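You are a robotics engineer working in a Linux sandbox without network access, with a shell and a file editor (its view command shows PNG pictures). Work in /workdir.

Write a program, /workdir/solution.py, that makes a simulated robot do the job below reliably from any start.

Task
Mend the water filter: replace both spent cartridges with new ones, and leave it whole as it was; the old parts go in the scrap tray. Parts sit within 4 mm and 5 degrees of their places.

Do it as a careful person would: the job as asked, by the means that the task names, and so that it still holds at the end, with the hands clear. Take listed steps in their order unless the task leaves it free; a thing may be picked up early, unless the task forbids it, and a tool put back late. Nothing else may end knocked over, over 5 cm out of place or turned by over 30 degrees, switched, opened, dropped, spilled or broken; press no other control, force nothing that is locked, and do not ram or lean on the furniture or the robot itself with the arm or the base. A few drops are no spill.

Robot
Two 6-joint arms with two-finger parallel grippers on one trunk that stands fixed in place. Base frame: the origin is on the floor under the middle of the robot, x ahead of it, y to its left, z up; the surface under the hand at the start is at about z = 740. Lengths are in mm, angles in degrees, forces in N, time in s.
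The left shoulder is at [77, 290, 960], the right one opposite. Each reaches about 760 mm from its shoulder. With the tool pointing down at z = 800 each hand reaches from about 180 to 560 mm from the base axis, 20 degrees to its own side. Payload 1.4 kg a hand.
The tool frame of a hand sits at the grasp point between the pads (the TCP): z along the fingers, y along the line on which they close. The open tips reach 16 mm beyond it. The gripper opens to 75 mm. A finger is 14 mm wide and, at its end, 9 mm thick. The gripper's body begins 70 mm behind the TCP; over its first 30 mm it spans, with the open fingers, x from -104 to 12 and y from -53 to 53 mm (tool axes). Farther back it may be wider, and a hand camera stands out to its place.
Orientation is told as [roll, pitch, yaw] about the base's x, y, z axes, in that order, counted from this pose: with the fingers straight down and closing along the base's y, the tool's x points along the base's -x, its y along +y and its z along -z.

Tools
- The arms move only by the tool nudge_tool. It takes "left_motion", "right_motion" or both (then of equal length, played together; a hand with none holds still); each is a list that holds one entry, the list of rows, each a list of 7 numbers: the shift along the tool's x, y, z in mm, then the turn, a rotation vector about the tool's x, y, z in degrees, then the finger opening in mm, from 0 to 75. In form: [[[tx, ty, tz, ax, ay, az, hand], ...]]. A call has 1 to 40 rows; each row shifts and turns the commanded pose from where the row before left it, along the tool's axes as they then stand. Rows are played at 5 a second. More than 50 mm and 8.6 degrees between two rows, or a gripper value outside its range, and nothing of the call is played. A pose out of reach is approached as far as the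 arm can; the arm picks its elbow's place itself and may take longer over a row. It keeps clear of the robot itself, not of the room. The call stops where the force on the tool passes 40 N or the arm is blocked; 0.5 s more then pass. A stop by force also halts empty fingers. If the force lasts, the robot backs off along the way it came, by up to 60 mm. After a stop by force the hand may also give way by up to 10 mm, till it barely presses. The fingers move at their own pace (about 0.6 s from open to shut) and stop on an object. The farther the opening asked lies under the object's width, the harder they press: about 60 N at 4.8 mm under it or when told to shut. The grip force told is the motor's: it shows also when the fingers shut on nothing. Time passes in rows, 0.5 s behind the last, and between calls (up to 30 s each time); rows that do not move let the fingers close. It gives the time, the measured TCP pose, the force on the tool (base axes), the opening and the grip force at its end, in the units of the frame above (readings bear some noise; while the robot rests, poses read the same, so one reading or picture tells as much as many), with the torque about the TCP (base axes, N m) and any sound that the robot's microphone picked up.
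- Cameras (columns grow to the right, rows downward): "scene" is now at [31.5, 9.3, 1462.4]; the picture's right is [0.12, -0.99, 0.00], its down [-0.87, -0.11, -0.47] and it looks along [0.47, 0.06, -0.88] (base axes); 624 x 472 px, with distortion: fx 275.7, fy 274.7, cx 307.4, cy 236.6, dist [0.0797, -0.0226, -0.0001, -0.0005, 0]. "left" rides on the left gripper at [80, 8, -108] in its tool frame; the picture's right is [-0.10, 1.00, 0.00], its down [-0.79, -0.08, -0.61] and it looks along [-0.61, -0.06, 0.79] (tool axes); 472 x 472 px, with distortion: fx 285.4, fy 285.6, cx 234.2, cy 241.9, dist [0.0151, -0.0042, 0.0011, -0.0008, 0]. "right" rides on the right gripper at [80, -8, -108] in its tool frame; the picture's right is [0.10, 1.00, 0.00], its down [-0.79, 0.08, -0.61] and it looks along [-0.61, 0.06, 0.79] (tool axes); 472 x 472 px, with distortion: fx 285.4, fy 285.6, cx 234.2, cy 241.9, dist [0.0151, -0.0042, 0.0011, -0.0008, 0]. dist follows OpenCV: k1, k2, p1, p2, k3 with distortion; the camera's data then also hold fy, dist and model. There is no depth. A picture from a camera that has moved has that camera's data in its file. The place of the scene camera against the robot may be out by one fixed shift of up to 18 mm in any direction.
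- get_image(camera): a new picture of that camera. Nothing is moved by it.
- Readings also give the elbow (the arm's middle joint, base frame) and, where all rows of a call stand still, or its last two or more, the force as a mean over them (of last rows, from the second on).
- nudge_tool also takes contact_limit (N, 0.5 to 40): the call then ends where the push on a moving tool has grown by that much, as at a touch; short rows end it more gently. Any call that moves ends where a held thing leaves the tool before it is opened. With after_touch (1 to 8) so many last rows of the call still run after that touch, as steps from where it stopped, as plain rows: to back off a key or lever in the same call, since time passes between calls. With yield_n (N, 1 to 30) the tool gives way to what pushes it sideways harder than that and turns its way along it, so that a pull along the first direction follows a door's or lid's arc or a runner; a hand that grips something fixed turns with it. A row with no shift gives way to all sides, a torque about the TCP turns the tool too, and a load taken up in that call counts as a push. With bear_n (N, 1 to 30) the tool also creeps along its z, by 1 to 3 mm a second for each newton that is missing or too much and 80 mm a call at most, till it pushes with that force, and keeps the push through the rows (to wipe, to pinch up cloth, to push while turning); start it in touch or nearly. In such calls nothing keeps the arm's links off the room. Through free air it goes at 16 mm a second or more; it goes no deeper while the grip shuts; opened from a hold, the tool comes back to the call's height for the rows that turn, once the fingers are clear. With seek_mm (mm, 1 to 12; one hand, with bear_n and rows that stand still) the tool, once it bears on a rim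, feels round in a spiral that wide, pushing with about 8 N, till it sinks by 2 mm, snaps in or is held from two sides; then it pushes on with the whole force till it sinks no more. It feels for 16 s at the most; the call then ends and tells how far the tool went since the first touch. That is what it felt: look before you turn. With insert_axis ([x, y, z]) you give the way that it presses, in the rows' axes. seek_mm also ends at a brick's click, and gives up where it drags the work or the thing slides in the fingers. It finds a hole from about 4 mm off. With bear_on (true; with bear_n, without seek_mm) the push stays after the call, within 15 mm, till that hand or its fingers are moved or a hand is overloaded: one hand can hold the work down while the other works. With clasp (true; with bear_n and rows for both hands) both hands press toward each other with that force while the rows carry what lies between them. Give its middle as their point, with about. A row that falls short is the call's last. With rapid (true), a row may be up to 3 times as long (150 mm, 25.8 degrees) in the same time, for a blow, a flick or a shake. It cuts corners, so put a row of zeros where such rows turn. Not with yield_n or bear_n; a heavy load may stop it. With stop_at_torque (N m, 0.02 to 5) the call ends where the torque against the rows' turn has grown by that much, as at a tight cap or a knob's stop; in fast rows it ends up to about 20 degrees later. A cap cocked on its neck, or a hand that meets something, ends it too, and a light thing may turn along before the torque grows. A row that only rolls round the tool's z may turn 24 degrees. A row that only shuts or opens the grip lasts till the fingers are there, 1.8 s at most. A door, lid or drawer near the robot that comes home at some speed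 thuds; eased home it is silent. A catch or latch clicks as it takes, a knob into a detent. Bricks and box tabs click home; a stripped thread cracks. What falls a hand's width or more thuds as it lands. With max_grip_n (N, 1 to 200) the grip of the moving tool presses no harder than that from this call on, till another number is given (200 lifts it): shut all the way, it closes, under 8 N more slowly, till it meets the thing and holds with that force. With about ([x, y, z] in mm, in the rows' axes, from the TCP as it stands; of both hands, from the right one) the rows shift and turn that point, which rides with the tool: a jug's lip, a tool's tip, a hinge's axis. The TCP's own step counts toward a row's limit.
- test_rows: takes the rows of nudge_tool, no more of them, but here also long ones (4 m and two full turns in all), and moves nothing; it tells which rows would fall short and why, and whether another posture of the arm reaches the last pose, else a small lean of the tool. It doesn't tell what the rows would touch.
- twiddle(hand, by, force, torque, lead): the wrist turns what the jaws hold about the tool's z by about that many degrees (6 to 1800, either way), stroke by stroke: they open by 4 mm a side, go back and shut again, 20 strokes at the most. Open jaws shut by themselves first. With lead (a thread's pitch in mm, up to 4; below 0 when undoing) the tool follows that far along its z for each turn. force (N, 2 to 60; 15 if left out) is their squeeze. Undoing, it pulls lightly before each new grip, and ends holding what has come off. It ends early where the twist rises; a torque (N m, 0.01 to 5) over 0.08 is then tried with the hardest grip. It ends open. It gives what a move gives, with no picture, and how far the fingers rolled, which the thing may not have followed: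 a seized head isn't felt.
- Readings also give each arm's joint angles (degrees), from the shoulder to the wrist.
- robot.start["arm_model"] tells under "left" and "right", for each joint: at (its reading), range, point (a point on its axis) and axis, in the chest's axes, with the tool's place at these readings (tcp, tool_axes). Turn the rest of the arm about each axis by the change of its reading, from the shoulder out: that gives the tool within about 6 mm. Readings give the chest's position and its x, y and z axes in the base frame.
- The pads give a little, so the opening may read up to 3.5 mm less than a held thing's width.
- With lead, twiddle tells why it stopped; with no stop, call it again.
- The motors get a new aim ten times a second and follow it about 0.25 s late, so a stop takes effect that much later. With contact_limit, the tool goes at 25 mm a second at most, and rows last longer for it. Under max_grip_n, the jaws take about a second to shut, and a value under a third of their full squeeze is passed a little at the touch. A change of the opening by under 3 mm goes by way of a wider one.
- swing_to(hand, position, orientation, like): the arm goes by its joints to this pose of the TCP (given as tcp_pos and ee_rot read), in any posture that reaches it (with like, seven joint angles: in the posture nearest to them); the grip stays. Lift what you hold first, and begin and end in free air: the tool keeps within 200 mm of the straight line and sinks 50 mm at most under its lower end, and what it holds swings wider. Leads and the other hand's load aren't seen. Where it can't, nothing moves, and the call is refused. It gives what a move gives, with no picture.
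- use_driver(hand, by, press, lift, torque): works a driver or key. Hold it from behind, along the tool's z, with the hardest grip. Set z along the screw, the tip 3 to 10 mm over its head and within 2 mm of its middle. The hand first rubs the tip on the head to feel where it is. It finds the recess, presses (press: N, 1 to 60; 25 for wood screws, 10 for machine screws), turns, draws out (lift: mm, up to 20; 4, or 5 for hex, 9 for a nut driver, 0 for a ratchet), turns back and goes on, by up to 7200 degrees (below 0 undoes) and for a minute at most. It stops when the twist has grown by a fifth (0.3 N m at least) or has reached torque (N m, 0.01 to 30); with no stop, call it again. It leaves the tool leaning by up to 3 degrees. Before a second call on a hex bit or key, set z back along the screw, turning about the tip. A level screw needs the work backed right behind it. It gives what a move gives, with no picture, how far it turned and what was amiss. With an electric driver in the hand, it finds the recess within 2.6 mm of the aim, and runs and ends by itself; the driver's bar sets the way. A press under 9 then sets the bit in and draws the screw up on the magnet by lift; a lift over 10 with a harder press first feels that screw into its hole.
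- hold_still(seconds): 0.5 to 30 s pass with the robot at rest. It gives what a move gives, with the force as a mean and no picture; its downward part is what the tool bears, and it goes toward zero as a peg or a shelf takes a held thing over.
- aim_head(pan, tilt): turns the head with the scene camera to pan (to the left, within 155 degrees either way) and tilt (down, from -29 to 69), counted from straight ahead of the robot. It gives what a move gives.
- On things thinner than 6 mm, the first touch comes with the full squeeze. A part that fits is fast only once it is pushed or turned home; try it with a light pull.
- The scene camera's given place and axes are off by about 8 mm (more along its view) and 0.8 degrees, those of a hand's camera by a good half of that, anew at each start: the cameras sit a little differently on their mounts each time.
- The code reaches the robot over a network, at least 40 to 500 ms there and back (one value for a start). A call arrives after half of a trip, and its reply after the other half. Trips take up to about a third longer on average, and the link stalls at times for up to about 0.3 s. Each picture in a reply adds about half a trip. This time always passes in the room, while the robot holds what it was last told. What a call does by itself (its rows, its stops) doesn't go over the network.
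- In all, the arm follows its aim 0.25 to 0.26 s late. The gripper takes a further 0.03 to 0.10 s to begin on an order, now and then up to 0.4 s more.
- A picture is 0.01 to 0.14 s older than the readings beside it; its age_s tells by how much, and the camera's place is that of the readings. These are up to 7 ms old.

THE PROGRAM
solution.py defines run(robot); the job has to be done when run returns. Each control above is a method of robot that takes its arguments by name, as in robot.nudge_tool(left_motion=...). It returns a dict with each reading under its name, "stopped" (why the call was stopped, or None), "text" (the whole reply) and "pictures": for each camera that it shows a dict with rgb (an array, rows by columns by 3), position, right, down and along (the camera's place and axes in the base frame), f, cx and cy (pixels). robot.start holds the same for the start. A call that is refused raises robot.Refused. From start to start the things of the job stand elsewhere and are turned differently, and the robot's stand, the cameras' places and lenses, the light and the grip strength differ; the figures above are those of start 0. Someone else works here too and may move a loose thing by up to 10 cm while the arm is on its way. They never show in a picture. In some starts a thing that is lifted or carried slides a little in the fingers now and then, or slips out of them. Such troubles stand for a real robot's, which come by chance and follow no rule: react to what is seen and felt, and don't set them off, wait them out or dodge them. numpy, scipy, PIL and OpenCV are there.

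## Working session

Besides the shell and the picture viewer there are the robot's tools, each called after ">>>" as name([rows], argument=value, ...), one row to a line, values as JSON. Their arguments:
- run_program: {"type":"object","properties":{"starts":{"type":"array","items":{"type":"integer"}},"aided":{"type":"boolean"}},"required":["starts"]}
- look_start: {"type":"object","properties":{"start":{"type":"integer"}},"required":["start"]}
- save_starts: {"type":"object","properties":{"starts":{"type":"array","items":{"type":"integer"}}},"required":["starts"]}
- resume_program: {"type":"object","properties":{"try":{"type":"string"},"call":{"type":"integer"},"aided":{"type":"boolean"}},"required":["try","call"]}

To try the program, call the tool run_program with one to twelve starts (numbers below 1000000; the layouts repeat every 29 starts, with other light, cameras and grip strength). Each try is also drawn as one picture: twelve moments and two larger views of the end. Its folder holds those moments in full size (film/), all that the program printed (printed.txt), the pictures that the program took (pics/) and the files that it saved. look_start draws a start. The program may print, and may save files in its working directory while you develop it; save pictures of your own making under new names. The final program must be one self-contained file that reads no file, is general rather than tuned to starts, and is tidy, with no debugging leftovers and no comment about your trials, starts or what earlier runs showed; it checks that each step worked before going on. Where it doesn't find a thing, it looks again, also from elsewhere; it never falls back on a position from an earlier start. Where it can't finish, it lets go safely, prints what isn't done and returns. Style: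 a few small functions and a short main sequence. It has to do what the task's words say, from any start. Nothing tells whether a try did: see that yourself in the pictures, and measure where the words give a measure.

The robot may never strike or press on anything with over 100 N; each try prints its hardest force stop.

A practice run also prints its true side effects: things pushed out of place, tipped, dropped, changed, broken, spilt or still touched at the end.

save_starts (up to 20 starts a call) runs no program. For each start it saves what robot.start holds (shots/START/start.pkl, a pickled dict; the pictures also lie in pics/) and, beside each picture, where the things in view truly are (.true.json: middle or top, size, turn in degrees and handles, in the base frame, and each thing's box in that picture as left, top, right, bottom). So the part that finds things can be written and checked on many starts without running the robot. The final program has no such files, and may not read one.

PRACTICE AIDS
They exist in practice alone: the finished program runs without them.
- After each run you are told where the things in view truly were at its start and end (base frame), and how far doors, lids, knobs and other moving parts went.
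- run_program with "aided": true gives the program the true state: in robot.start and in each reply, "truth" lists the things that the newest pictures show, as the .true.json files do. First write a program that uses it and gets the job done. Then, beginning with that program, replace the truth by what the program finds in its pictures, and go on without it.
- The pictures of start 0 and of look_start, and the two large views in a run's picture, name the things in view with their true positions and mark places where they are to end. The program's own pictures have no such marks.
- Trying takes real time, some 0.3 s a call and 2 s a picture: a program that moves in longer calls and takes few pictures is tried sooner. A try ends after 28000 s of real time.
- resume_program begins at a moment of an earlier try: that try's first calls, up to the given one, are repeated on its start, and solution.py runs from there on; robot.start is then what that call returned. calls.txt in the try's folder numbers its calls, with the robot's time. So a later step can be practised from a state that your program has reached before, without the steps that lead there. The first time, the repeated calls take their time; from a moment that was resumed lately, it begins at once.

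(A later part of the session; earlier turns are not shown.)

```bash
cd /workdir && ls && wc -l src/*.py lib.py && cat solution.py
```

```text
__pycache__
b.sh
ba2.pkl
bench.py
build.sh
dev.py
dev_solution.py
e.py
ed.py
lay.py
lib.py
mont.py
off.py
old
pics
r1.py
runs
s1.py
s2.py
s3.py
shots
show_truth.py
shp.py
sim.py
solution.py
src
start0
t1.py
t3.py
tr.sh
v
   134 src/p1.py
   113 src/p2.py
   153 src/p3.py
   126 src/p4.py
   185 src/p5.py
    92 src/p6.py
    98 src/p7.py
   253 src/p8.py
   167 src/p9.py
  1321 lib.py
  2642 total
import sys;sys.path.insert(0,'/workdir')
import dev
def run(robot): dev.main(robot)
```

```bash
cd /workdir && cat src/p1.py src/p2.py src/p3.py
```

```text
"""Replace the two spent cartridges of the water filter and put its hood back.

The hand cameras fit outline models of the parts; one Kalman filter turns these
fits into the places of the parts and into a calibration of the two arms.
Lengths are in mm, angles in degrees, forces in N; poses are 4 x 4 matrices.
"""
import itertools
from collections import namedtuple

import cv2
import numpy as np
from numpy.linalg import inv, norm
from scipy.linalg import block_diag
from scipy.spatial import ConvexHull
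from scipy.spatial.transform import Rotation

TABLE = 740.0
UP = np.array([0.0, 0.0, 1.0])
SIDES = {"left": 1, "right": -1}
DIRECTIONS = np.array([(np.cos(rise) * np.cos(angle), np.cos(rise) * np.sin(angle), np.sin(rise))
                       for rise in np.radians(np.arange(-90, 91, 10))
                       for angle in np.linspace(0, 2 * np.pi, 1 + int(59 * np.cos(rise)), endpoint=False)])


class Trouble(Exception):
    """A step did not work."""


# ---------------------------------------------------------------- geometry

def turn(x=0.0, y=0.0, z=0.0):
    """The pose that turns by this rotation vector."""
    pose = np.eye(4)
    pose[:3, :3] = cv2.Rodrigues(np.radians([x, y, z]))[0]
    return pose


def shift(x=0.0, y=0.0, z=0.0):
    pose = np.eye(4)
    pose[:3, 3] = x, y, z
    return pose


def from_six(six):
    return shift(*six[:3]) @ turn(*six[3:])


def to_six(pose):
    """The shift and the rotation vector of a pose."""
    return np.r_[pose[:3, 3], np.degrees(cv2.Rodrigues(pose[:3, :3].copy())[0].ravel())]


def apply(pose, points):
    return np.asarray(points) @ pose[:3, :3].T + pose[:3, 3]


def backed(poses, *distances):
    """For each tool pose, those that lie these distances behind it."""
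    return np.asarray(poses)[..., None, :, :] @ np.array([shift(z=-distance) for distance in distances])


def bearing(vector):
    return np.degrees(np.arctan2(vector[1], vector[0]))


def lean(pose):
    """The angle between a pose's z axis and the vertical."""
    return np.degrees(np.arccos(np.clip(pose[2, 2], -1, 1)))


def between(start, end, step=35.0, angle=6.0):
    """Poses along the straight way from start to end, without the start."""
    way, spin = end[:3, 3] - start[:3, 3], to_six(inv(start) @ end)[3:]
    count = int(max(1, np.ceil(norm(way) / step), np.ceil(norm(spin) / angle)))
    return [shift(*way * k / count) @ start @ turn(*spin * k / count) for k in range(1, count + 1)]


# -------------------------------------------------------------- kinematics

DOWN = np.diag([-1.0, 1.0, -1.0, 1.0])
WRIST = np.array([-44.0, 0.0, -166.3])
LOWEST = np.array([-148.0, -88.0, 30.0, -88.0, 2.0, -118.0])
HIGHEST = np.array([173.0, 118.0, 150.0, 88.0, 178.0, 118.0])


def tool_at(point, heading, tilt):
    """A tool pose with level jaws whose fingers are tilted from straight down toward the heading."""
    return shift(*point) @ turn(z=heading) @ turn(y=-tilt) @ DOWN


def shoulder(side):
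    return np.array([60.0, 300.0 * SIDES[side], 960.0])


def chain(side, q):
    """The tool's pose at these joint angles, and a point on and the axis of each joint."""
    sign = SIDES[side]
    links = [shoulder(side), (20, 0, 0), (0, 0, 264), (245, 0, 60), (0, 0, -74), (0, 0, 0)]
    axes = np.array([(0, 0, -sign), (0, 1, 0), (0, 1, 0), (0, 1, 0), (sign, 0, 0), (0, 0, sign)], float)
    pose, points = np.eye(4), []
    for k, angle in enumerate(q - np.array([0, 0, 90, 90, 90, 0])):
        pose = pose @ shift(*links[k]) @ turn(*axes[k] * angle)
        points.append(pose[:3, 3])
        axes[k] = pose[:3, :3] @ axes[k]
    return pose @ DOWN @ shift(*-WRIST), np.array(points), axes


def angles(side, poses):
    """The joint angles for one or many tool poses; beyond reach the elbow comes out straight."""
    sign, axes = SIDES[side], np.moveaxis((poses @ DOWN)[..., :3, :3], (-2, -1), (0, 1))
    x, y, z = np.moveaxis(poses[..., :3, :] @ np.r_[WRIST, 1] - shoulder(side), -1, 0)
    swing = np.arctan2(y, x)
    ahead, across = np.cos(swing) * axes[0] + np.sin(swing) * axes[1], np.cos(swing) * axes[1] - np.sin(swing) * axes[0]
    pitch = np.arctan2(ahead[2], axes[2, 2])
    out, up = np.hypot(x, y) - 20 + 74 * np.sin(pitch), z + 74 * np.cos(pitch)
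    upper, fore = 264.0, np.hypot(245, 60)
    bend = np.arccos(np.clip((out ** 2 + up ** 2 - upper ** 2 - fore ** 2) / (2 * upper * fore), -1, 1))
    lift = np.arctan2(out, up) - np.arctan2(fore * np.sin(bend), upper + fore * np.cos(bend))
    elbow = bend + np.arctan2(60, 245)
    aside, roll = np.arcsin(np.clip(-across[2], -1, 1)), np.arctan2(across[0], across[1])
    return np.degrees(np.stack([-sign * swing, lift, elbow, pitch - lift - elbow + np.pi, np.pi / 2 + sign * aside, sign * roll], -1))


def levers(side, q, point):
    """The torque on each joint, in N m, for each N along x, y and z at a point of the tool."""
    pose, points, axes = chain(side, q)
    return np.cross(axes, apply(pose, point) - points) / 1000


def read_tool(reply, side):
    roll, pitch, yaw = reply[side + "_ee_rot"]
    return shift(*reply[side + "_tcp_pos"]) @ turn(z=yaw) @ turn(y=pitch) @ turn(x=roll) @ DOWN



# ------------------------------------------------------------------ shapes
# A solid is the convex hull of its corners. The looks of a thing are solids with a colour,
# its bulk is what the arms keep clear of, and its stances are the ways it may rest on the
# table: (pose, turns about the vertical, spread).

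Kind = namedtuple("Kind", "looks bulk stances weight", defaults=[0])


def lathe(*rings, x=0.0, count=40):
    around = (np.arange(count) + 0.5) * 2 * np.pi / count
    return np.vstack([np.c_[x + r * np.cos(around), r * np.sin(around), np.full(count, z)] for r, z in rings])


def slab(length, width, bottom, top, radius, taper=0.0):
    corners = lathe((radius - taper, bottom), (radius, top), count=16)
    corners[:, :2] += np.sign(corners[:, :2]) * (length / 2 - radius, width / 2 - radius)
    return corners


def box(xs, ys, zs):
    return np.array(list(itertools.product(xs, ys, zs)), float)


def rod(start, end, radius):
    ball = lathe((0.5, -0.87), (1, 0), (0.5, 0.87), count=8) * radius
    return np.vstack([ball + start, ball + end])


def jaws(parts, opening):
    return [(np.array(part) + (0, opening / 2, 0)) * (1, side, 1) for part in parts for side in (1, -1)]


def cartridge(colour):
    """A cartridge, counted from the middle of its cap."""
    looks = [(lathe((21.7, -8.1), (21.7, 5.9), (19.4, 8.4)), "blue"), (lathe((21.8, -84.7), (21.8, -8.1)), colour)]
    stances = [(shift(z=100.5), [0], (12, 12, 4, 0.7, 0.7, 0)),
               (shift(z=23) @ turn(y=90), range(0, 360, 20), (3, 12, 12, 12, 4, 0))]
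    stances += [(shift(z=height) @ turn(y=angle), range(0, 360, 20), (12, 12, 12, 12, 12, 0))
                for height, angle in ((48, 70), (76, 45))]
    return Kind(looks, [lathe((22, -84), (22, 8.5), count=16), lathe((7, -100.5), (7, -84), count=8)], stances, 1.0)


def leaflet():
    """The leaning card with the two blue circles of its drawing; the wall stands behind it."""
    card = shift(0, -94, 1) @ turn(x=61)
    circles = [(apply(card, lathe((19.5, 0), x=x) + (0, 67, 0)), "blue") for x in (48.5, 116.5)]
    sheet = apply(card, box((-210, 210), (0, 303), [0]))
    bulk = [np.vstack([sheet, box((-210, 210), [97], [0])]), box((-900, 900), (120, 200), (0, 700))]
    return Kind(circles + [(sheet, "white")], bulk, [(np.eye(4), range(-114, -60, 6), FLAT)])


FLAT = (15, 15, 0.3, 0.1, 0.1, 8)
NUDGED = (2, 2, 0, 0, 0, 1.5)
SOCKETS = [shift(37, 0, 130.5), shift(-37, 0, 130.5)]
HOOD_SEAT = shift(z=30)
KINDS = {
    "tray": Kind([(slab(141, 171, 0, 29, 13.5, taper=2.6), "red")],
                 [box((x * 64, x * 71), (-86, 86), (0, 30)) for x in (1, -1)]
                 + [box((-71, 71), (y * 79, y * 86), (0, 30)) for y in (1, -1)],
                 [(np.eye(4), range(-180, 0, 12), FLAT)]),
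    "filter": Kind([(lathe((20.6, 41.6), (20.6, 44.9), x=x), "blue") for x in (37, -37)]
                   + [(slab(125.2, 50.4, 30.4, 41.6, 0.3), "grey")],
                   [box((-82, 126), (-45, 45), (0, 30)), box((-63, 63), (-25, 25), (30, 45)),
                    box((93, 107), (-56, 28), (30, 177))],
                   [(np.eye(4), range(-160, -15, 8), FLAT)]),
    "hood": Kind([(slab(59, 12, 121, 139, 2), "black"), (slab(134, 58.5, 0, 119.2, 3), "clear")],
                 [box((-30, 30), (-7, 7), (121, 139)), box((-68, 68), (-30, 30), (0, 121))],
                 [(np.eye(4), range(-180, 0, 10), (15, 15, 1, 0.3, 0.3, 8))], 2.0),
    "leaflet": leaflet(),
    "holder": Kind([(slab(151, 71, 0, 5, 2), "grey")],
                   [box((-75, 75), (-35, 35), (0, 5))] + [lathe((17, 5), (17, 22), x=x, count=12) for x in (37, -37)],
                   [(np.eye(4), range(-180, 0, 12), FLAT)]),
    "spent": cartridge("brown"),
    "fresh": cartridge("white"),
}

FINGER_LOOKS = [[(8, 0, 13.8), (8, 2.2, 13.8), (0.8, 0, 15.6), (0.8, 1.2, 15.6), (-5.2, 0, 13.7),
                 (8, 7.2, -13.7), (8, 1, -13.7), (-21, 0.5, -2.2)],
                [(8, 9.1, -17.7), (8, 22.8, -50.7), (8, 12, -50.7), (8, 4, -17.7)]]
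FINGER_BULK = [[(8, 0, 14), (8, 2.5, 14), (1, 0, 16), (-5, 0, 14), (8, 0, -14), (8, 7.5, -14), (-33, 0, -14), (-33, 3, -14)],
               [(8, 0, -14), (8, 7.5, -14), (-33, 0, -14), (-33, 3, -14), (8, 23, -51), (8, 23, -70), (8, 2, -70), (-84, 2, -64)]]
PALM = box((-104, 12), (-56, 56), (-100, -60))
HAND_BULK = [PALM, box((-84, 0), (-42, 42), (-200, -100)), box((58, 102), (-28, 28), (-130, -90)),
             box((0, 70), (-15, 15), (-135, -105))]


def kind_of(name):
    return KINDS[name.split()[0]]


def extents(solids, directions):
    """How far each solid reaches in each direction."""
    starts = np.cumsum([0] + [len(solid) for solid in solids[:-1]])
    return np.maximum.reduceat(np.float32(np.vstack(solids) @ directions.T), starts)


def gap(solids, others):
    """A lower bound on the distance between two sets of solids; below zero where they overlap."""
    return (-extents(others, -DIRECTIONS)[None] - extents(solids, DIRECTIONS)[:, None]).max(2).min()


def hand_bulk(pose, opening):
    return [apply(pose, solid) for solid in jaws(FINGER_BULK, opening) + HAND_BULK]


def arm_bulk(side, pose, opening):
    """The solids of an arm whose tool is at this pose: fingers, hand, wrist, forearm, upper arm."""
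    _, (_, base, elbow, pitch, wrist, _), axes = chain(side, angles(side, pose))
    knuckle = elbow + np.cross(pitch - elbow, axes[2]) / 4
    links = [rod(wrist, wrist + axes[4] * SIDES[side] * 70, 40), rod(pitch, wrist, 52), rod(knuckle, pitch, 46), rod(base, elbow, 55)]
    return hand_bulk(pose, opening) + links


# ---------------------------------------------------------------- pictures

CONTRAST = {"blue": (-1, 0, 1), "red": (1, -1, 0), "brown": (0, 0, 0), "black": (-0.33, -0.34, -0.33),
            "grey": (-0.33, -0.34, -0.33), "white": (0, 0, 0), "clear": (-1.5, 0.8, 0.5)}
COLOURS = list(CONTRAST)
PALE = [COLOURS.index("white"), COLOURS.index("clear")]
BLUR = 0.4
Fit = namedtuple("Fit", "pose information vector shown agreed")


def camera_pose(picture):
    pose = shift(*picture["position"])
    pose[:3, :3] = Rotation.from_matrix(np.c_[picture["right"], picture["down"], picture["along"]]).as_matrix()
    return pose


def colour_masks(image):
    """Which of the colours each pixel may be."""
    red, green, blue = np.moveaxis(np.log(image + 0.03), 2, 0)
    light, plain = image.mean(2), np.abs(blue - red) < 0.33
    masks = {"blue": blue - red > 0.33, "red": red - green > 0.6, "black": light < 0.4,
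             "brown": (red - blue > 0.05) & (red - green < 0.55) & (light < 0.75), "white": plain & (light > 0.4),
             "grey": plain & (blue - red > 0.02) & (light < 0.85), "clear": light > 0}
    return np.array([masks[colour] for colour in COLOURS])


def contrast(change, colours):
    """How plainly a change of colour, from outside to inside, marks the edge of solids of these colours."""
    ways = np.array(list(CONTRAST.values()))[colours, None]
    return np.where(ways.any(2), (change * ways).sum(2), norm(change, axis=2) / 1.8)


class View:
    """A picture with its colours scaled so that the table is about 1, 1, 1."""

    def __init__(self, camera, picture):
        self.camera, self.told = camera, camera_pose(picture)
        self.focal = np.array([picture["f"], picture.get("fy", picture["f"])])
        self.centre = np.array([picture["cx"], picture["cy"]])
        self.dist = np.array(picture.get("dist", np.zeros(5)), float)
        rgb = picture["rgb"].astype(np.float32)
        light = rgb.mean(2)
        self.image = cv2.GaussianBlur(rgb / np.median(rgb[light >= np.percentile(light, 70)], 0), (0, 0), 0.7)
        self.masks = colour_masks(self.image)
        self.hidden = np.pad(np.zeros_like(light, np.uint8)[3:-3, 3:-3], 3, constant_values=1)

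    def project(self, points):
        """The pixels of points in the camera's frame."""
        flat = points[..., :2] / np.maximum(points[..., 2:], 5)
        square = np.minimum((flat ** 2).sum(-1, keepdims=True), 2.5)
        k1, k2, p1, p2 = self.dist[:4]
        skew = np.array([p2, p1])
        bent = flat * (1 + k1 * square + k2 * square ** 2 + 2 * (flat @ skew)[..., None]) + square * skew
        return bent * self.focal + self.centre

    def ray(self, pixel):
        lens = np.array([[self.focal[0], 0, self.centre[0]], [0, self.focal[1], self.centre[1]], [0, 0, 1]])
        return np.r_[cv2.undistortPoints(np.array([[pixel]], float), lens, self.dist).ravel(), 1]

    def cells(self, pixels):
        """The rows and columns of pixels, kept within the picture."""
        return tuple(np.clip(pixels[:, ::-1].round().astype(int), 0, np.array(self.hidden.shape) - 1).T)

    def shows(self, colours, pixels):
        return self.masks[(colours, *self.cells(pixels))]

    def paint(self, mask, points):
        """Mark a solid, with a little rim, in a mask."""
        if points[:, 2].max() > 15:
            hull = cv2.convexHull(np.clip(self.project(points[points[:, 2] > 15]), -3000, 3000).round().astype(np.int32))
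            cv2.fillConvexPoly(mask, hull, 1)
            cv2.polylines(mask, [hull], True, 1, 3)


def layered(view, pose, looks, others, hidden):
    """The solids of a thing, each with its colour and the mask of what is hidden at its depth."""
    solids = [(apply(pose, corners), k) for k, (corners, _) in enumerate(looks)] + [(points, None) for points in others]
    hidden, layers = hidden.copy(), [None] * len(looks)
    for points, k in sorted(solids, key=lambda solid: norm(solid[0], axis=1).max()):
        if k is not None:
            layers[k] = (looks[k][0], COLOURS.index(looks[k][1]), hidden.copy())
        if all(layers):
            return layers
        if k is None or looks[k][1] != "clear":
            view.paint(hidden, points)


def outline(view, pose, layers):
    """The visible outline of a thing: points on it, their normals in the picture, their colours and solids."""
    found = [(np.zeros((0, 3)), np.zeros((0, 2)), np.zeros(0, int), np.zeros(0, int))]
    for index, (corners, colour, hidden) in enumerate(layers):
        points = apply(pose, corners)
        if points[:, 2].min() < 15:
            continue
        flat = points[:, :2] / points[:, 2:] * view.focal
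        ring = cv2.convexHull(flat.astype(np.float32), returnPoints=False).ravel()
        ring = np.r_[ring, ring[0]]
        length = np.r_[0, np.cumsum(norm(np.diff(flat[ring], axis=0), axis=1))]
        along = np.arange(1, length[-1], max(2.5, length[-1] / 150))
        edge = np.searchsorted(length, along) - 1
        first, second = ring[edge], ring[edge + 1]
        part = (along - length[edge]) / (length[edge + 1] - length[edge])
        part = part * points[first, 2] / (part * points[first, 2] + (1 - part) * points[second, 2])
        spots = corners[first] + (corners[second] - corners[first]) * part[:, None]
        normals = (flat[second] - flat[first])[:, ::-1] * (1, -1)
        normals /= norm(normals, axis=1)[:, None]
        free = hidden[view.cells(view.project(apply(pose, spots)))] == 0
        found.append((spots[free], normals[free], np.full(free.sum(), colour), np.full(free.sum(), index)))
    return [np.concatenate(column) for column in zip(*found)]


def edges(view, pixels, normals, colours, reach):
    """How far out along each normal the picture's edge of that colour lies, and how plain it is (0 to 1)."""
    steps = np.arange(-reach - 1, reach + 1.01, 0.5)
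    lines = (pixels[:, None] + normals[:, None] * steps[:, None]).astype(np.float32)
    profile = cv2.remap(view.image, lines, None, cv2.INTER_LINEAR, borderMode=cv2.BORDER_REPLICATE)
    slope = contrast(profile[:, :-2] - profile[:, 2:], colours)
    before, here, after, steps = slope[:, :-2], slope[:, 1:-1], slope[:, 2:], steps[2:-2]
    peaks = np.where((here >= before) & (here > after), here, 0)
    best = np.arange(len(pixels)), np.argmax(peaks * np.exp(-0.7 * (steps / reach) ** 2), 1)
    bend = np.minimum(before[best] - 2 * here[best] + after[best], -1e-6)
    offsets = steps[best[1]] + np.clip(0.25 * (before[best] - after[best]) / bend, -0.5, 0.5)
    inside = view.shows(colours, pixels + normals * (offsets - 2)[:, None])
    return offsets, np.clip((peaks[best] - 0.008) / 0.025, 0, 1) * inside


def fit(view, guess, looks, others, doubt, reach):
    """Snap a thing onto the picture's edges, from a guess with the covariance doubt.

    Gives its pose in the camera's frame, what the picture alone says of a step from there
    (information matrix and vector), and for each solid how many outline points show and agree.
    The seventh number of the step is how far blur moves the edges of dark solids.
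    """
    step, firm = np.zeros(7), block_diag(inv(doubt + np.eye(6) * 1e-4), 1 / BLUR ** 2)
    for reach in [*np.geomspace(reach, 2, 2 + int(2.5 * np.log(reach / 2))), 2]:
        pose = guess @ from_six(step[:6])
        spots, normals, colours, solids = outline(view, pose, layered(view, pose, looks, others, view.hidden))
        if len(spots) < 15:
            return Fit(pose, np.zeros((6, 6)), np.zeros(6), np.zeros(len(looks)), np.zeros(len(looks)))
        pixels = view.project(apply(pose, spots))
        offsets, plain = edges(view, pixels, normals, colours, reach)
        tried = [view.project(apply(guess @ from_six(step[:6] + small), spots)) for small in np.eye(6) * 0.1]
        slopes = np.c_[((np.array(tried) - pixels) * normals).sum(-1).T * 10, ~np.isin(colours, PALE)]
        target = offsets + slopes[:, :6] @ step[:6]
        for width in (reach, 0.3 * reach, 0.3 * reach, 0.3 * reach):
            weights = plain / (1 + ((target - slopes @ step) / width) ** 2) / (0.5 * reach) ** 2
            matrix = (slopes.T * weights) @ slopes + firm
            step = np.linalg.solve(matrix, (slopes.T * weights) @ target)
    agree = (np.abs(target - slopes @ step) < 1) & (plain > 0.3)
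    return Fit(guess @ from_six(step[:6]), inv(inv(matrix)[:6, :6]) - firm[:6, :6], firm[:6, :6] @ step[:6],
               np.bincount(solids, minlength=len(looks)), np.bincount(solids, agree, len(looks)))
```

```bash
cd /workdir && cat src/p4.py src/p5.py src/p6.py
```

```text
# --------------------------------------------------------------------- map

class Map:
    """A Kalman filter over six numbers for each name: the errors of the arms and cameras, the poses of things.

    The pose of a thing counts from its carrier: the filter, a hand, or (None) the room.
    """

    def __init__(self, start):
        self.first, self.slot, self.carrier, self.mount = {}, {}, {}, {}
        self.mean, self.cov = np.zeros(0), np.zeros((0, 0))
        self.note(start)
        self.put("scene", (12, 12, 15, 0.8, 0.8, 0.8))
        for side in SIDES:
            self.mount[side] = inv(read_tool(start, side)) @ camera_pose(start["pictures"][side])
            self.put(side + " camera", (3.5, 3.5, 6, 0.3, 0.3, 0.3))
            self.put(side + " foot", (5, 5, 3, 0.25, 0.25, 0.3), turn(y=-0.85))
            self.put(side + " joints", (0.4, 0.5, 0.6, 2, 2.5, 2))
            self.put(side + " sag", (0.01, 1, 1.5, 2.5, 4, 2), mean=(0, 0.3, 0.5, 2, 6, 0))
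            self.put(side + " play", np.zeros(6))

    def note(self, reply):
        self.joints = {side: angles(side, read_tool(reply, side)) for side in SIDES}
        self.width = {side: reply[side + "_width"] for side in SIDES}

    def put(self, name, spread, pose=np.eye(4), mean=0):
        """Begin anew with the numbers of a name."""
        if name not in self.slot:
            self.slot[name] = np.arange(6) + len(self.mean)
            self.mean, self.cov = np.pad(self.mean, (0, 6)), np.pad(self.cov, (0, 6))
        slot = self.slot[name]
        self.first[name], self.mean[slot] = pose, mean
        self.cov[slot], self.cov[:, slot] = 0, 0
        self.loosen(name, spread)

    def loosen(self, name, spread):
        self.cov[self.slot[name], self.slot[name]] += np.square(spread)

    def numbers(self, name):
        return self.mean[self.slot[name]]

    def pose(self, name):
        return self.first[name] @ from_six(self.numbers(name))

    def set(self, name, spread, place, carrier=None):
        """Record that a thing is at this place in the room, and what carries it."""
        self.put(name, spread, inv(self.place(carrier)) @ place)
        self.carrier[name] = carrier

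    def take(self, name, side, grip):
        """Record that a hand holds a thing with the tool at this pose from it."""
        self.set(name, (1, 1, 1, 0.7, 0.7, 0.7), self.place(side) @ inv(grip), side)

    def let_go(self, name):
        self.set(name, np.full(6, 3), self.place(name))

    def give(self, name, amount):
        """Allow for a held thing having given by this much: mostly downward, and round the line of the jaws."""
        pose, slot = self.pose(name), self.slot[name]
        down = -self.place(self.carrier[name])[2, :3] * (1, 0, 1)
        steps = np.array([to_six(inv(pose) @ motion @ pose) for motion in (shift(*down), turn(y=1))])
        self.cov[np.ix_(slot, slot)] += (steps.T @ steps + np.eye(6) * 0.03) * amount ** 2
        return steps

    def place(self, name):
        """The pose of a thing or a tool in the room."""
        if name in SIDES:
            return self.tool(name, self.joints[name])
        return self.place(self.carrier[name]) @ self.pose(name) if name else np.eye(4)

    def load(self, carrier):
        return [name for name in self.carrier if self.carrier[name] == carrier]

    def bulk(self, names):
        return [apply(self.place(name), solid) for name in names for solid in kind_of(name).bulk]

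    def foot(self, side):
        return shift(*shoulder(side)) @ self.pose(side + " foot") @ shift(*-shoulder(side))

    def joint_errors(self, side, q):
        droop = -levers(side, q, (-35, 0, -95))[:, 2]
        return self.numbers(side + " joints") + self.numbers(side + " sag") * droop

    def tool(self, side, q):
        """Where the tool truly is when the joints read q."""
        return self.foot(side) @ chain(side, q + self.joint_errors(side, q))[0] @ self.pose(side + " play")

    def reading(self, side, pose):
        """What the joints read when the tool truly is at this pose."""
        q = angles(side, inv(self.foot(side)) @ pose @ inv(self.pose(side + " play")))
        return q - self.joint_errors(side, q)

    def eye(self, view):
        """The pose of the camera of the newest view."""
        if view.camera == "scene":
            return view.told @ self.pose("scene")
        return self.place(view.camera) @ self.mount[view.camera] @ self.pose(view.camera + " camera")

    def expect(self, view, name):
        """The pose of a thing or a tool in a view, and how it changes with each number of the map."""
        pose, slopes = inv(self.eye(view)) @ self.place(name), np.zeros((6, len(self.mean)))
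        for key in self.slot:
            if key == name or key.split()[0] == view.camera and not self.carrier.get(name):
                for index in self.slot[key]:
                    self.mean[index] += 0.05
                    slopes[:, index] = to_six(inv(self.eye(view) @ pose) @ self.place(name)) / 0.05
                    self.mean[index] -= 0.05
        return pose, slopes

    def learn(self, expected, slopes, found, limit=40):
        """Take in a fit, unless it is more of a surprise than the limit allows."""
        miss = to_six(inv(expected) @ found.pose)
        blur = np.repeat([0.3 + 0.05 * norm(miss[:3]), 0.15 + 0.05 * norm(miss[3:])], 3)
        spread = slopes @ self.cov @ slopes.T + np.diag(blur ** 2)
        weight = inv(np.eye(6) + found.information @ spread)
        pull = weight @ (found.vector + found.information @ miss)
        self.surprise = pull @ (spread + inv(found.information + np.eye(6) * 1e-3)) @ pull
        if self.surprise > limit:
            return False
        gain = self.cov @ slopes.T
        self.mean = self.mean + gain @ pull
        self.cov = self.cov - gain @ weight @ found.information @ gain.T
        self.cov = (self.cov + self.cov.T) / 2
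        return True


# ------------------------------------------------------------------- sight

SPENT, FRESH = ["spent 1", "spent 2"], ["fresh 1", "fresh 2"]
THINGS = ["tray", "filter", "leaflet", "holder", "hood"] + FRESH + SPENT
MOUNTED = dict(zip(SPENT + ["hood"], SOCKETS + [HOOD_SEAT]))
WEIGHTS = {"white": 0.5, "grey": 0.5, "clear": 0.2}
GRID = box(range(200, 700, 10), range(-850, 600, 10), [TABLE])


def quality(found, looks):
    """The share of an outline that the picture bears out; faint edges count less."""
    weights = np.array([WEIGHTS.get(colour, 1) for _, colour in looks])
    return (found.agreed @ weights) / (found.shown @ weights + 6)


def onto_ray(pose, point, origin, ray):
    """Slide a pose over the table until a point of it lies on a ray."""
    point = apply(pose, point)
    return shift(*origin + ray * (point[2] - origin[2]) / min(ray[2], -0.01) - point) @ pose


def promise(view, pose, layers, depth):
    """A quick rating of a pose: are the colours right just inside its outline, and other outside?"""
    spots, normals, colours, _ = outline(view, pose, layers)
    pixels, step = view.project(apply(pose, spots)), normals * depth
    change = view.image[view.cells(pixels - step)] - view.image[view.cells(pixels + step)]
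    right = view.shows(colours, pixels - step) & (contrast(change[:, None], colours)[:, 0] > np.where(np.isin(colours, PALE), 0.04, 0.07))
    return right.sum() / (len(right) + 3)


def telling(view, pose, looks, others, hidden):
    """The layers of a thing that have the colour by which it is sought."""
    layers = layered(view, pose, looks, others, hidden)
    return [layer for layer in layers if layer[1] == layers[0][1]]


def in_view(view, pose, looks, others):
    """Is most of the outline of a thing's telling solids unhidden?"""
    shown = outline(view, pose, telling(view, pose, looks, others, view.hidden))[0]
    return len(shown) > 0.6 * len(outline(view, pose, telling(view, pose, looks, [], view.hidden * 0))[0])


class Sight:
    """Takes pictures and keeps the map up to date with them."""

    def __init__(self, robot, world):
        self.robot, self.map = robot, world
        self.bare, self.doubted = np.zeros(len(GRID), bool), set()

    def parts(self, name):
        """The things that move as one with this one, with their poses from it."""
        if name != "filter":
            return {name: np.eye(4)}
        mounted = {part: self.map.pose(part) for part in self.map.load(name)} if name in self.map.slot else MOUNTED
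        return {**mounted, name: np.eye(4)}

    def looks(self, name):
        looks = [(apply(pose, corners), colour) for part, pose in self.parts(name).items()
                 for corners, colour in kind_of(part).looks]
        return sorted(looks, key=lambda solid: solid[1] != kind_of(name).looks[0][1])

    def others(self, view, name, shade=None):
        """The solids of all other things in the camera's frame; with a shade, only those of that colour."""
        eye = inv(self.map.eye(view))
        places = {other: eye @ self.map.place(other) for other in self.map.carrier if other not in self.parts(name)}
        return [apply(places[other], corners) for other in places for corners, colour in kind_of(other).looks
                if colour == shade or not shade and colour != "clear"]

    def picture(self, camera):
        view = View(camera, self.robot.get_image(camera=camera)["pictures"][camera])
        for side in SIDES:
            self.map.put(side + " play", (0.5, 0.5, 0.5, 0.15, 0.15, 0.15))
        return view

    def check_camera(self, side):
        """Find how a hand's camera sits, from the outline of its own fingers."""
        view = self.picture(side)
        looks = [(corners, "black") for corners in jaws(FINGER_LOOKS, self.map.width[side])]
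        expected, slopes = self.map.expect(view, side)
        doubt = slopes @ self.map.cov @ slopes.T * 4
        fits = [fit(view, shift(*seed) @ expected, looks, [], doubt, 14)
                for seed in itertools.product((-4, 4), (-4, 4), (-9, 0, 9))]
        found = max(fits, key=lambda found: quality(found, looks))
        return quality(found, looks) > 0.4 and self.map.learn(expected, slopes, found, 60)

    def look(self, camera, wanted=()):
        """Take a picture, follow the things in it and seek the wanted ones among the rest; gives the things seen."""
        view = self.picture(camera)
        eye = inv(self.map.eye(view))
        for side in SIDES:
            solids = arm_bulk(side, self.map.place(side), self.map.width[side])
            for solid in solids[:5] if side == camera else solids:
                view.paint(view.hidden, apply(eye, solid))
        scores = {name: self.follow(view, name) for name in THINGS if self.map.carrier.get(name, "filter") != "filter"}
        seen = [name for name in scores if scores[name] == 1]
        for name in THINGS:
            if name not in seen and not self.map.carrier.get(name):
                missed = scores.get(name, 1) < 0.35 and self.should_show(view, name)
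                self.doubted |= {name} if missed else set()
                if (name in wanted or missed) and self.search(view, name):
                    seen.append(name)
        self.doubted -= set(seen)
        cells = view.cells(view.project(apply(inv(self.map.eye(view)), GRID)))
        self.bare |= view.masks[COLOURS.index("white")][cells] & (view.image[cells].mean(1) > 0.8) & (view.hidden[cells] == 0)
        return [part for name in seen for part in self.parts(name)]

    def should_show(self, view, name):
        return in_view(view, inv(self.map.eye(view)) @ self.map.place(name), self.looks(name), self.others(view, name))

    def follow(self, view, name):
        """Fit a thing where the map has it; gives 1 if it is there, else the quality of the fit."""
        looks, others, held = self.looks(name), self.others(view, name), self.map.carrier[name]
        if held:
            self.map.loosen(name, np.repeat((0.2, 0.1) if held == view.camera else (3, 1), 3))
            slides = self.map.give(name, 0.7)
        expected, slopes = self.map.expect(view, name)
        doubt = slopes @ self.map.cov @ slopes.T * 4 + np.diag(kind_of(name).stances[0][2]) ** 2 / (400 if held else 50)
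        reach = min(3 + np.sqrt(np.trace(doubt[:3, :3])) * view.focal[0] / norm(expected[:3, 3]) / 2, 16)
        found = fit(view, expected, looks, others, doubt, reach)
        if held and quality(found, looks) < 0.8:
            fits = [fit(view, expected @ from_six(seed @ slides), looks, others, doubt + slides.T @ slides * 30, 12)
                    for seed in itertools.product((0, 6, 13), (-12, 0, 12))]
            slid = max(fits, key=lambda slid: quality(slid, looks))
            if quality(slid, looks) > max(quality(found, looks) + 0.12, 0.55):
                self.map.give(name, 10)
                found = slid
        if quality(found, looks) < (0.5 if held else 0.62) or not (held or reach < 7 or in_view(view, found.pose, looks, others)):
            return quality(found, looks)
        if not self.map.learn(expected, slopes, found):
            self.map.set(name, np.full(6, 4) if held else kind_of(name).stances[0][2], self.map.place(name), held)
            return int(self.map.learn(*self.map.expect(view, name), found))
        return 1

    def patches(self, view, name):
        """Rays to the patches of a thing's telling colour that nothing else accounts for, and their scale."""
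        (corners, colour), eye = self.looks(name)[0], self.map.eye(view)
        scale = np.ptp(corners, axis=0)[:2].mean() * view.focal[0] / (eye[2, 3] - TABLE - 60) / 4
        taken = view.hidden.copy()
        for points in self.others(view, name, colour):
            view.paint(taken, points)
        blurred = cv2.GaussianBlur(np.float32(view.masks[COLOURS.index(colour)] & (taken == 0)), (0, 0), scale)
        peaks = (blurred == cv2.dilate(blurred, np.ones((9, 9)))) & (blurred > 0.08) & (blurred < 0.97)
        peaks = sorted(np.argwhere(peaks), key=lambda peak: -blurred[tuple(peak)])
        return [eye[:3, :3] @ view.ray(peak[::-1]) for peak in peaks[:14]], scale

    def plausible(self, name, place):
        """A thing is on the table, and not far from where the map has it."""
        near = name not in self.map.carrier or norm(place[:2, 3] - self.map.place(name)[:2, 3]) < 190
        return near and 150 < place[0, 3] < 850 and abs(place[1, 3]) < 850

    def search(self, view, name):
        """Seek a thing in a view, resting in any of its stances."""
        looks, others, eye = self.looks(name), self.others(view, name), self.map.eye(view)
        rays, scale = self.patches(view, name)
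        middles = [corners.mean(0) for corners, colour in looks if colour == looks[0][1]][:2]
        fits = []
        for rank, (stance, turns, spread) in enumerate(kind_of(name).stances):
            guesses = [onto_ray(shift(z=TABLE) @ turn(z=angle) @ stance, middle, eye[:3, 3], ray)
                       for ray, middle, angle in itertools.product(rays, middles, turns)]
            guesses = [inv(eye) @ guess for guess in guesses if self.plausible(name, guess)]
            guesses.sort(key=lambda guess: promise(view, guess, layered(view, guess, looks, [], view.hidden), 1 + scale / 3))
            for guess in guesses[-8:]:
                found = fit(view, guess, looks, others, np.diag(np.square(spread) + 0.7), max(4, scale))
                fits.append((quality(found, looks) - 0.03 * rank, found, eye @ guess, np.array(spread)))
        for score, found, guess, spread in sorted(fits, key=lambda item: -item[0]):
            if (score > 0.62 and in_view(view, found.pose, looks, others) and self.has_room(name, eye @ found.pose)
                    and promise(view, found.pose, telling(view, found.pose, looks, others, view.hidden), 2) > 0.6):
                return self.record(view, name, found, guess, spread)
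        return False

    def has_room(self, name, place):
        rest = [other for other in self.map.carrier if other not in self.parts(name)]
        return not rest or gap([apply(place, solid) for solid in kind_of(name).bulk], self.map.bulk(rest)) > -15

    def record(self, view, name, found, guess, spread):
        """Take in a thing found by a search: where the map had it after all, or at a new place."""
        if name in self.map.carrier and self.map.learn(*self.map.expect(view, name), found):
            return True
        parts, step = self.parts(name), to_six(inv(guess) @ self.map.eye(view) @ found.pose)
        self.map.set(name, spread * np.where(spread > 5, 4, 1), guess @ from_six(step * (spread > 5)))
        for part in list(parts)[:-1]:
            self.map.set(part, np.zeros(6), self.map.place(name) @ parts[part], name)
        return self.map.learn(*self.map.expect(view, name), found, np.inf)


# ---------------------------------------------------------------- planning

FURNITURE = [box((-500, 1200), (-1500, 1500), (0, TABLE)), box((-70, 168), (-445, 445), (0, 890)),
             box((-70, 70), (-55, 55), (0, 1500))]
UNSEEN = {"filter": box((150, 900), (-900, 900), (0, 920)), "leaflet": box((590, 900), (-900, 900), (0, 1500))}
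OTHER = {"left": "right", "right": "left"}
CHANCE = np.random.default_rng(0)


class Room:
    """What an arm has to keep clear of. Its tool poses are rated by the strain on the joints and the room left."""

    def __init__(self, world, side, without=None, other=None):
        self.map, self.side = world, side
        solids = FURNITURE + [UNSEEN[name] for name in UNSEEN if name not in world.carrier]
        solids += world.bulk([name for name in world.carrier if name != without and world.carrier[name] != side])
        normals = np.vstack([ConvexHull(solid).equations[:, :3] for solid in solids if len(solid) <= 8])
        self.directions = np.vstack([DIRECTIONS, np.unique(-normals.round(3), axis=0)])
        other = world.place(OTHER[side]) if other is None else other
        solids += arm_bulk(OTHER[side], other, world.width[OTHER[side]])
        self.bottoms = -extents(solids, -self.directions)

    def gap(self, pose, opening, load=()):
        """The room around the arm at this tool pose, and around the solids that it holds."""
        solids = arm_bulk(self.side, pose, opening)[:-1] + [apply(pose, solid) for solid in load]
        return (self.bottoms[None] - extents(solids, self.directions)[:, None]).max(2).min()

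    def strain(self, poses):
        q = angles(self.side, inv(self.map.foot(self.side)) @ poses) - self.map.numbers(self.side + " joints")
        slack = np.minimum(q - LOWEST, HIGHEST - q)
        strain = (6 / (np.abs(slack) + 4)).sum(-1) + (((q[..., 4:] - (90, 0)) / (70, 140)) ** 2).sum(-1)
        return np.where(slack.min(-1) < 1.5, np.inf, strain)

    def best(self, costs, paths, opening, load=()):
        """The cheapest of several paths of tool poses, as (cost, index); the cost is infinite if none will do."""
        costs, best = costs + self.strain(paths).max(1), (np.inf, None)
        for index in np.argsort(costs):
            room = 20.0
            for pose in paths[index]:
                if costs[index] + crowding(room) < best[0]:
                    room = min(room, self.gap(pose, opening, load))
            if costs[index] + crowding(room) < best[0]:
                best = costs[index] + crowding(room), index
        return best

    def route(self, goal, opening, load):
        """Joint readings that lead from where the arm is to a tool pose, with as much room as can be had."""
        ends = [self.map.joints[self.side], self.map.reading(self.side, goal)]
        poses = [self.map.tool(self.side, q) for q in ends]
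        tight = [(pose[:3, 3], min(self.gap(pose, opening, load), 35)) for pose in poses]

        def free(start, end, share):
            steps = joint_steps(start, end, 2.0)
            for q in steps[::-4] + steps[-3::-4] + steps[-2::-2]:
                pose = self.map.tool(self.side, q)
                need = min([35] + [room + 0.25 * max(norm(pose[:3, 3] - point) - 15, 0) for point, room in tight])
                if self.gap(pose, opening, load) < min(need * share, need - 2):
                    return False
            return True

        for share in (0.75, 0.5, 0.3):
            branches = [[ends[0]]], [[ends[1]]]
            for via in self.detours(*ends):
                paths = [next((path + [via] for path in known if free(path[-1], via, share)), None) for known in branches]
                if all(paths):
                    stops = paths[0] + paths[1][-2::-1]
                    return [q for start, end in zip(stops, stops[1:]) for q in joint_steps(start, end, 4.5)] or ends[1:]
                for path, known in zip(paths, branches):
                    known += [path] if path else []
        raise Trouble(f"the {self.side} arm finds no free way")

    def detours(self, start, end):
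        """Postures to go by: the start itself, then ones over the straight way, then ones beside it."""
        yield start
        offsets = [(part, (-back, 0, up)) for up, back in ((50, 15), (60, 70), (120, 50), (160, 130)) for part in (0.5, 0, 1)]
        offsets += [(np.clip(CHANCE.uniform(-0.5, 1.4), 0, 1), CHANCE.uniform((-0.8, -0.7, 0), (0.3, 0.7, 1)) * size)
                    for size in range(60, 260, 4)]
        for part, offset in offsets:
            pose = shift(*offset) @ self.map.tool(self.side, start + (end - start) * part)
            yield np.clip(self.map.reading(self.side, pose), LOWEST + 2, HIGHEST - 2)


def crowding(room):
    return np.inf if room < 2 else max(12 / room - 0.6, 0)


def joint_steps(start, end, step):
    """Postures from start to end, without the start; the wrist may turn faster than the arm."""
    count = int(np.ceil(np.max(np.abs(end - start) / (1, 1, 1, 1.5, 1.5, 1.8)) / step))
    return [start + (end - start) * k / count for k in range(1, count + 1)]
```

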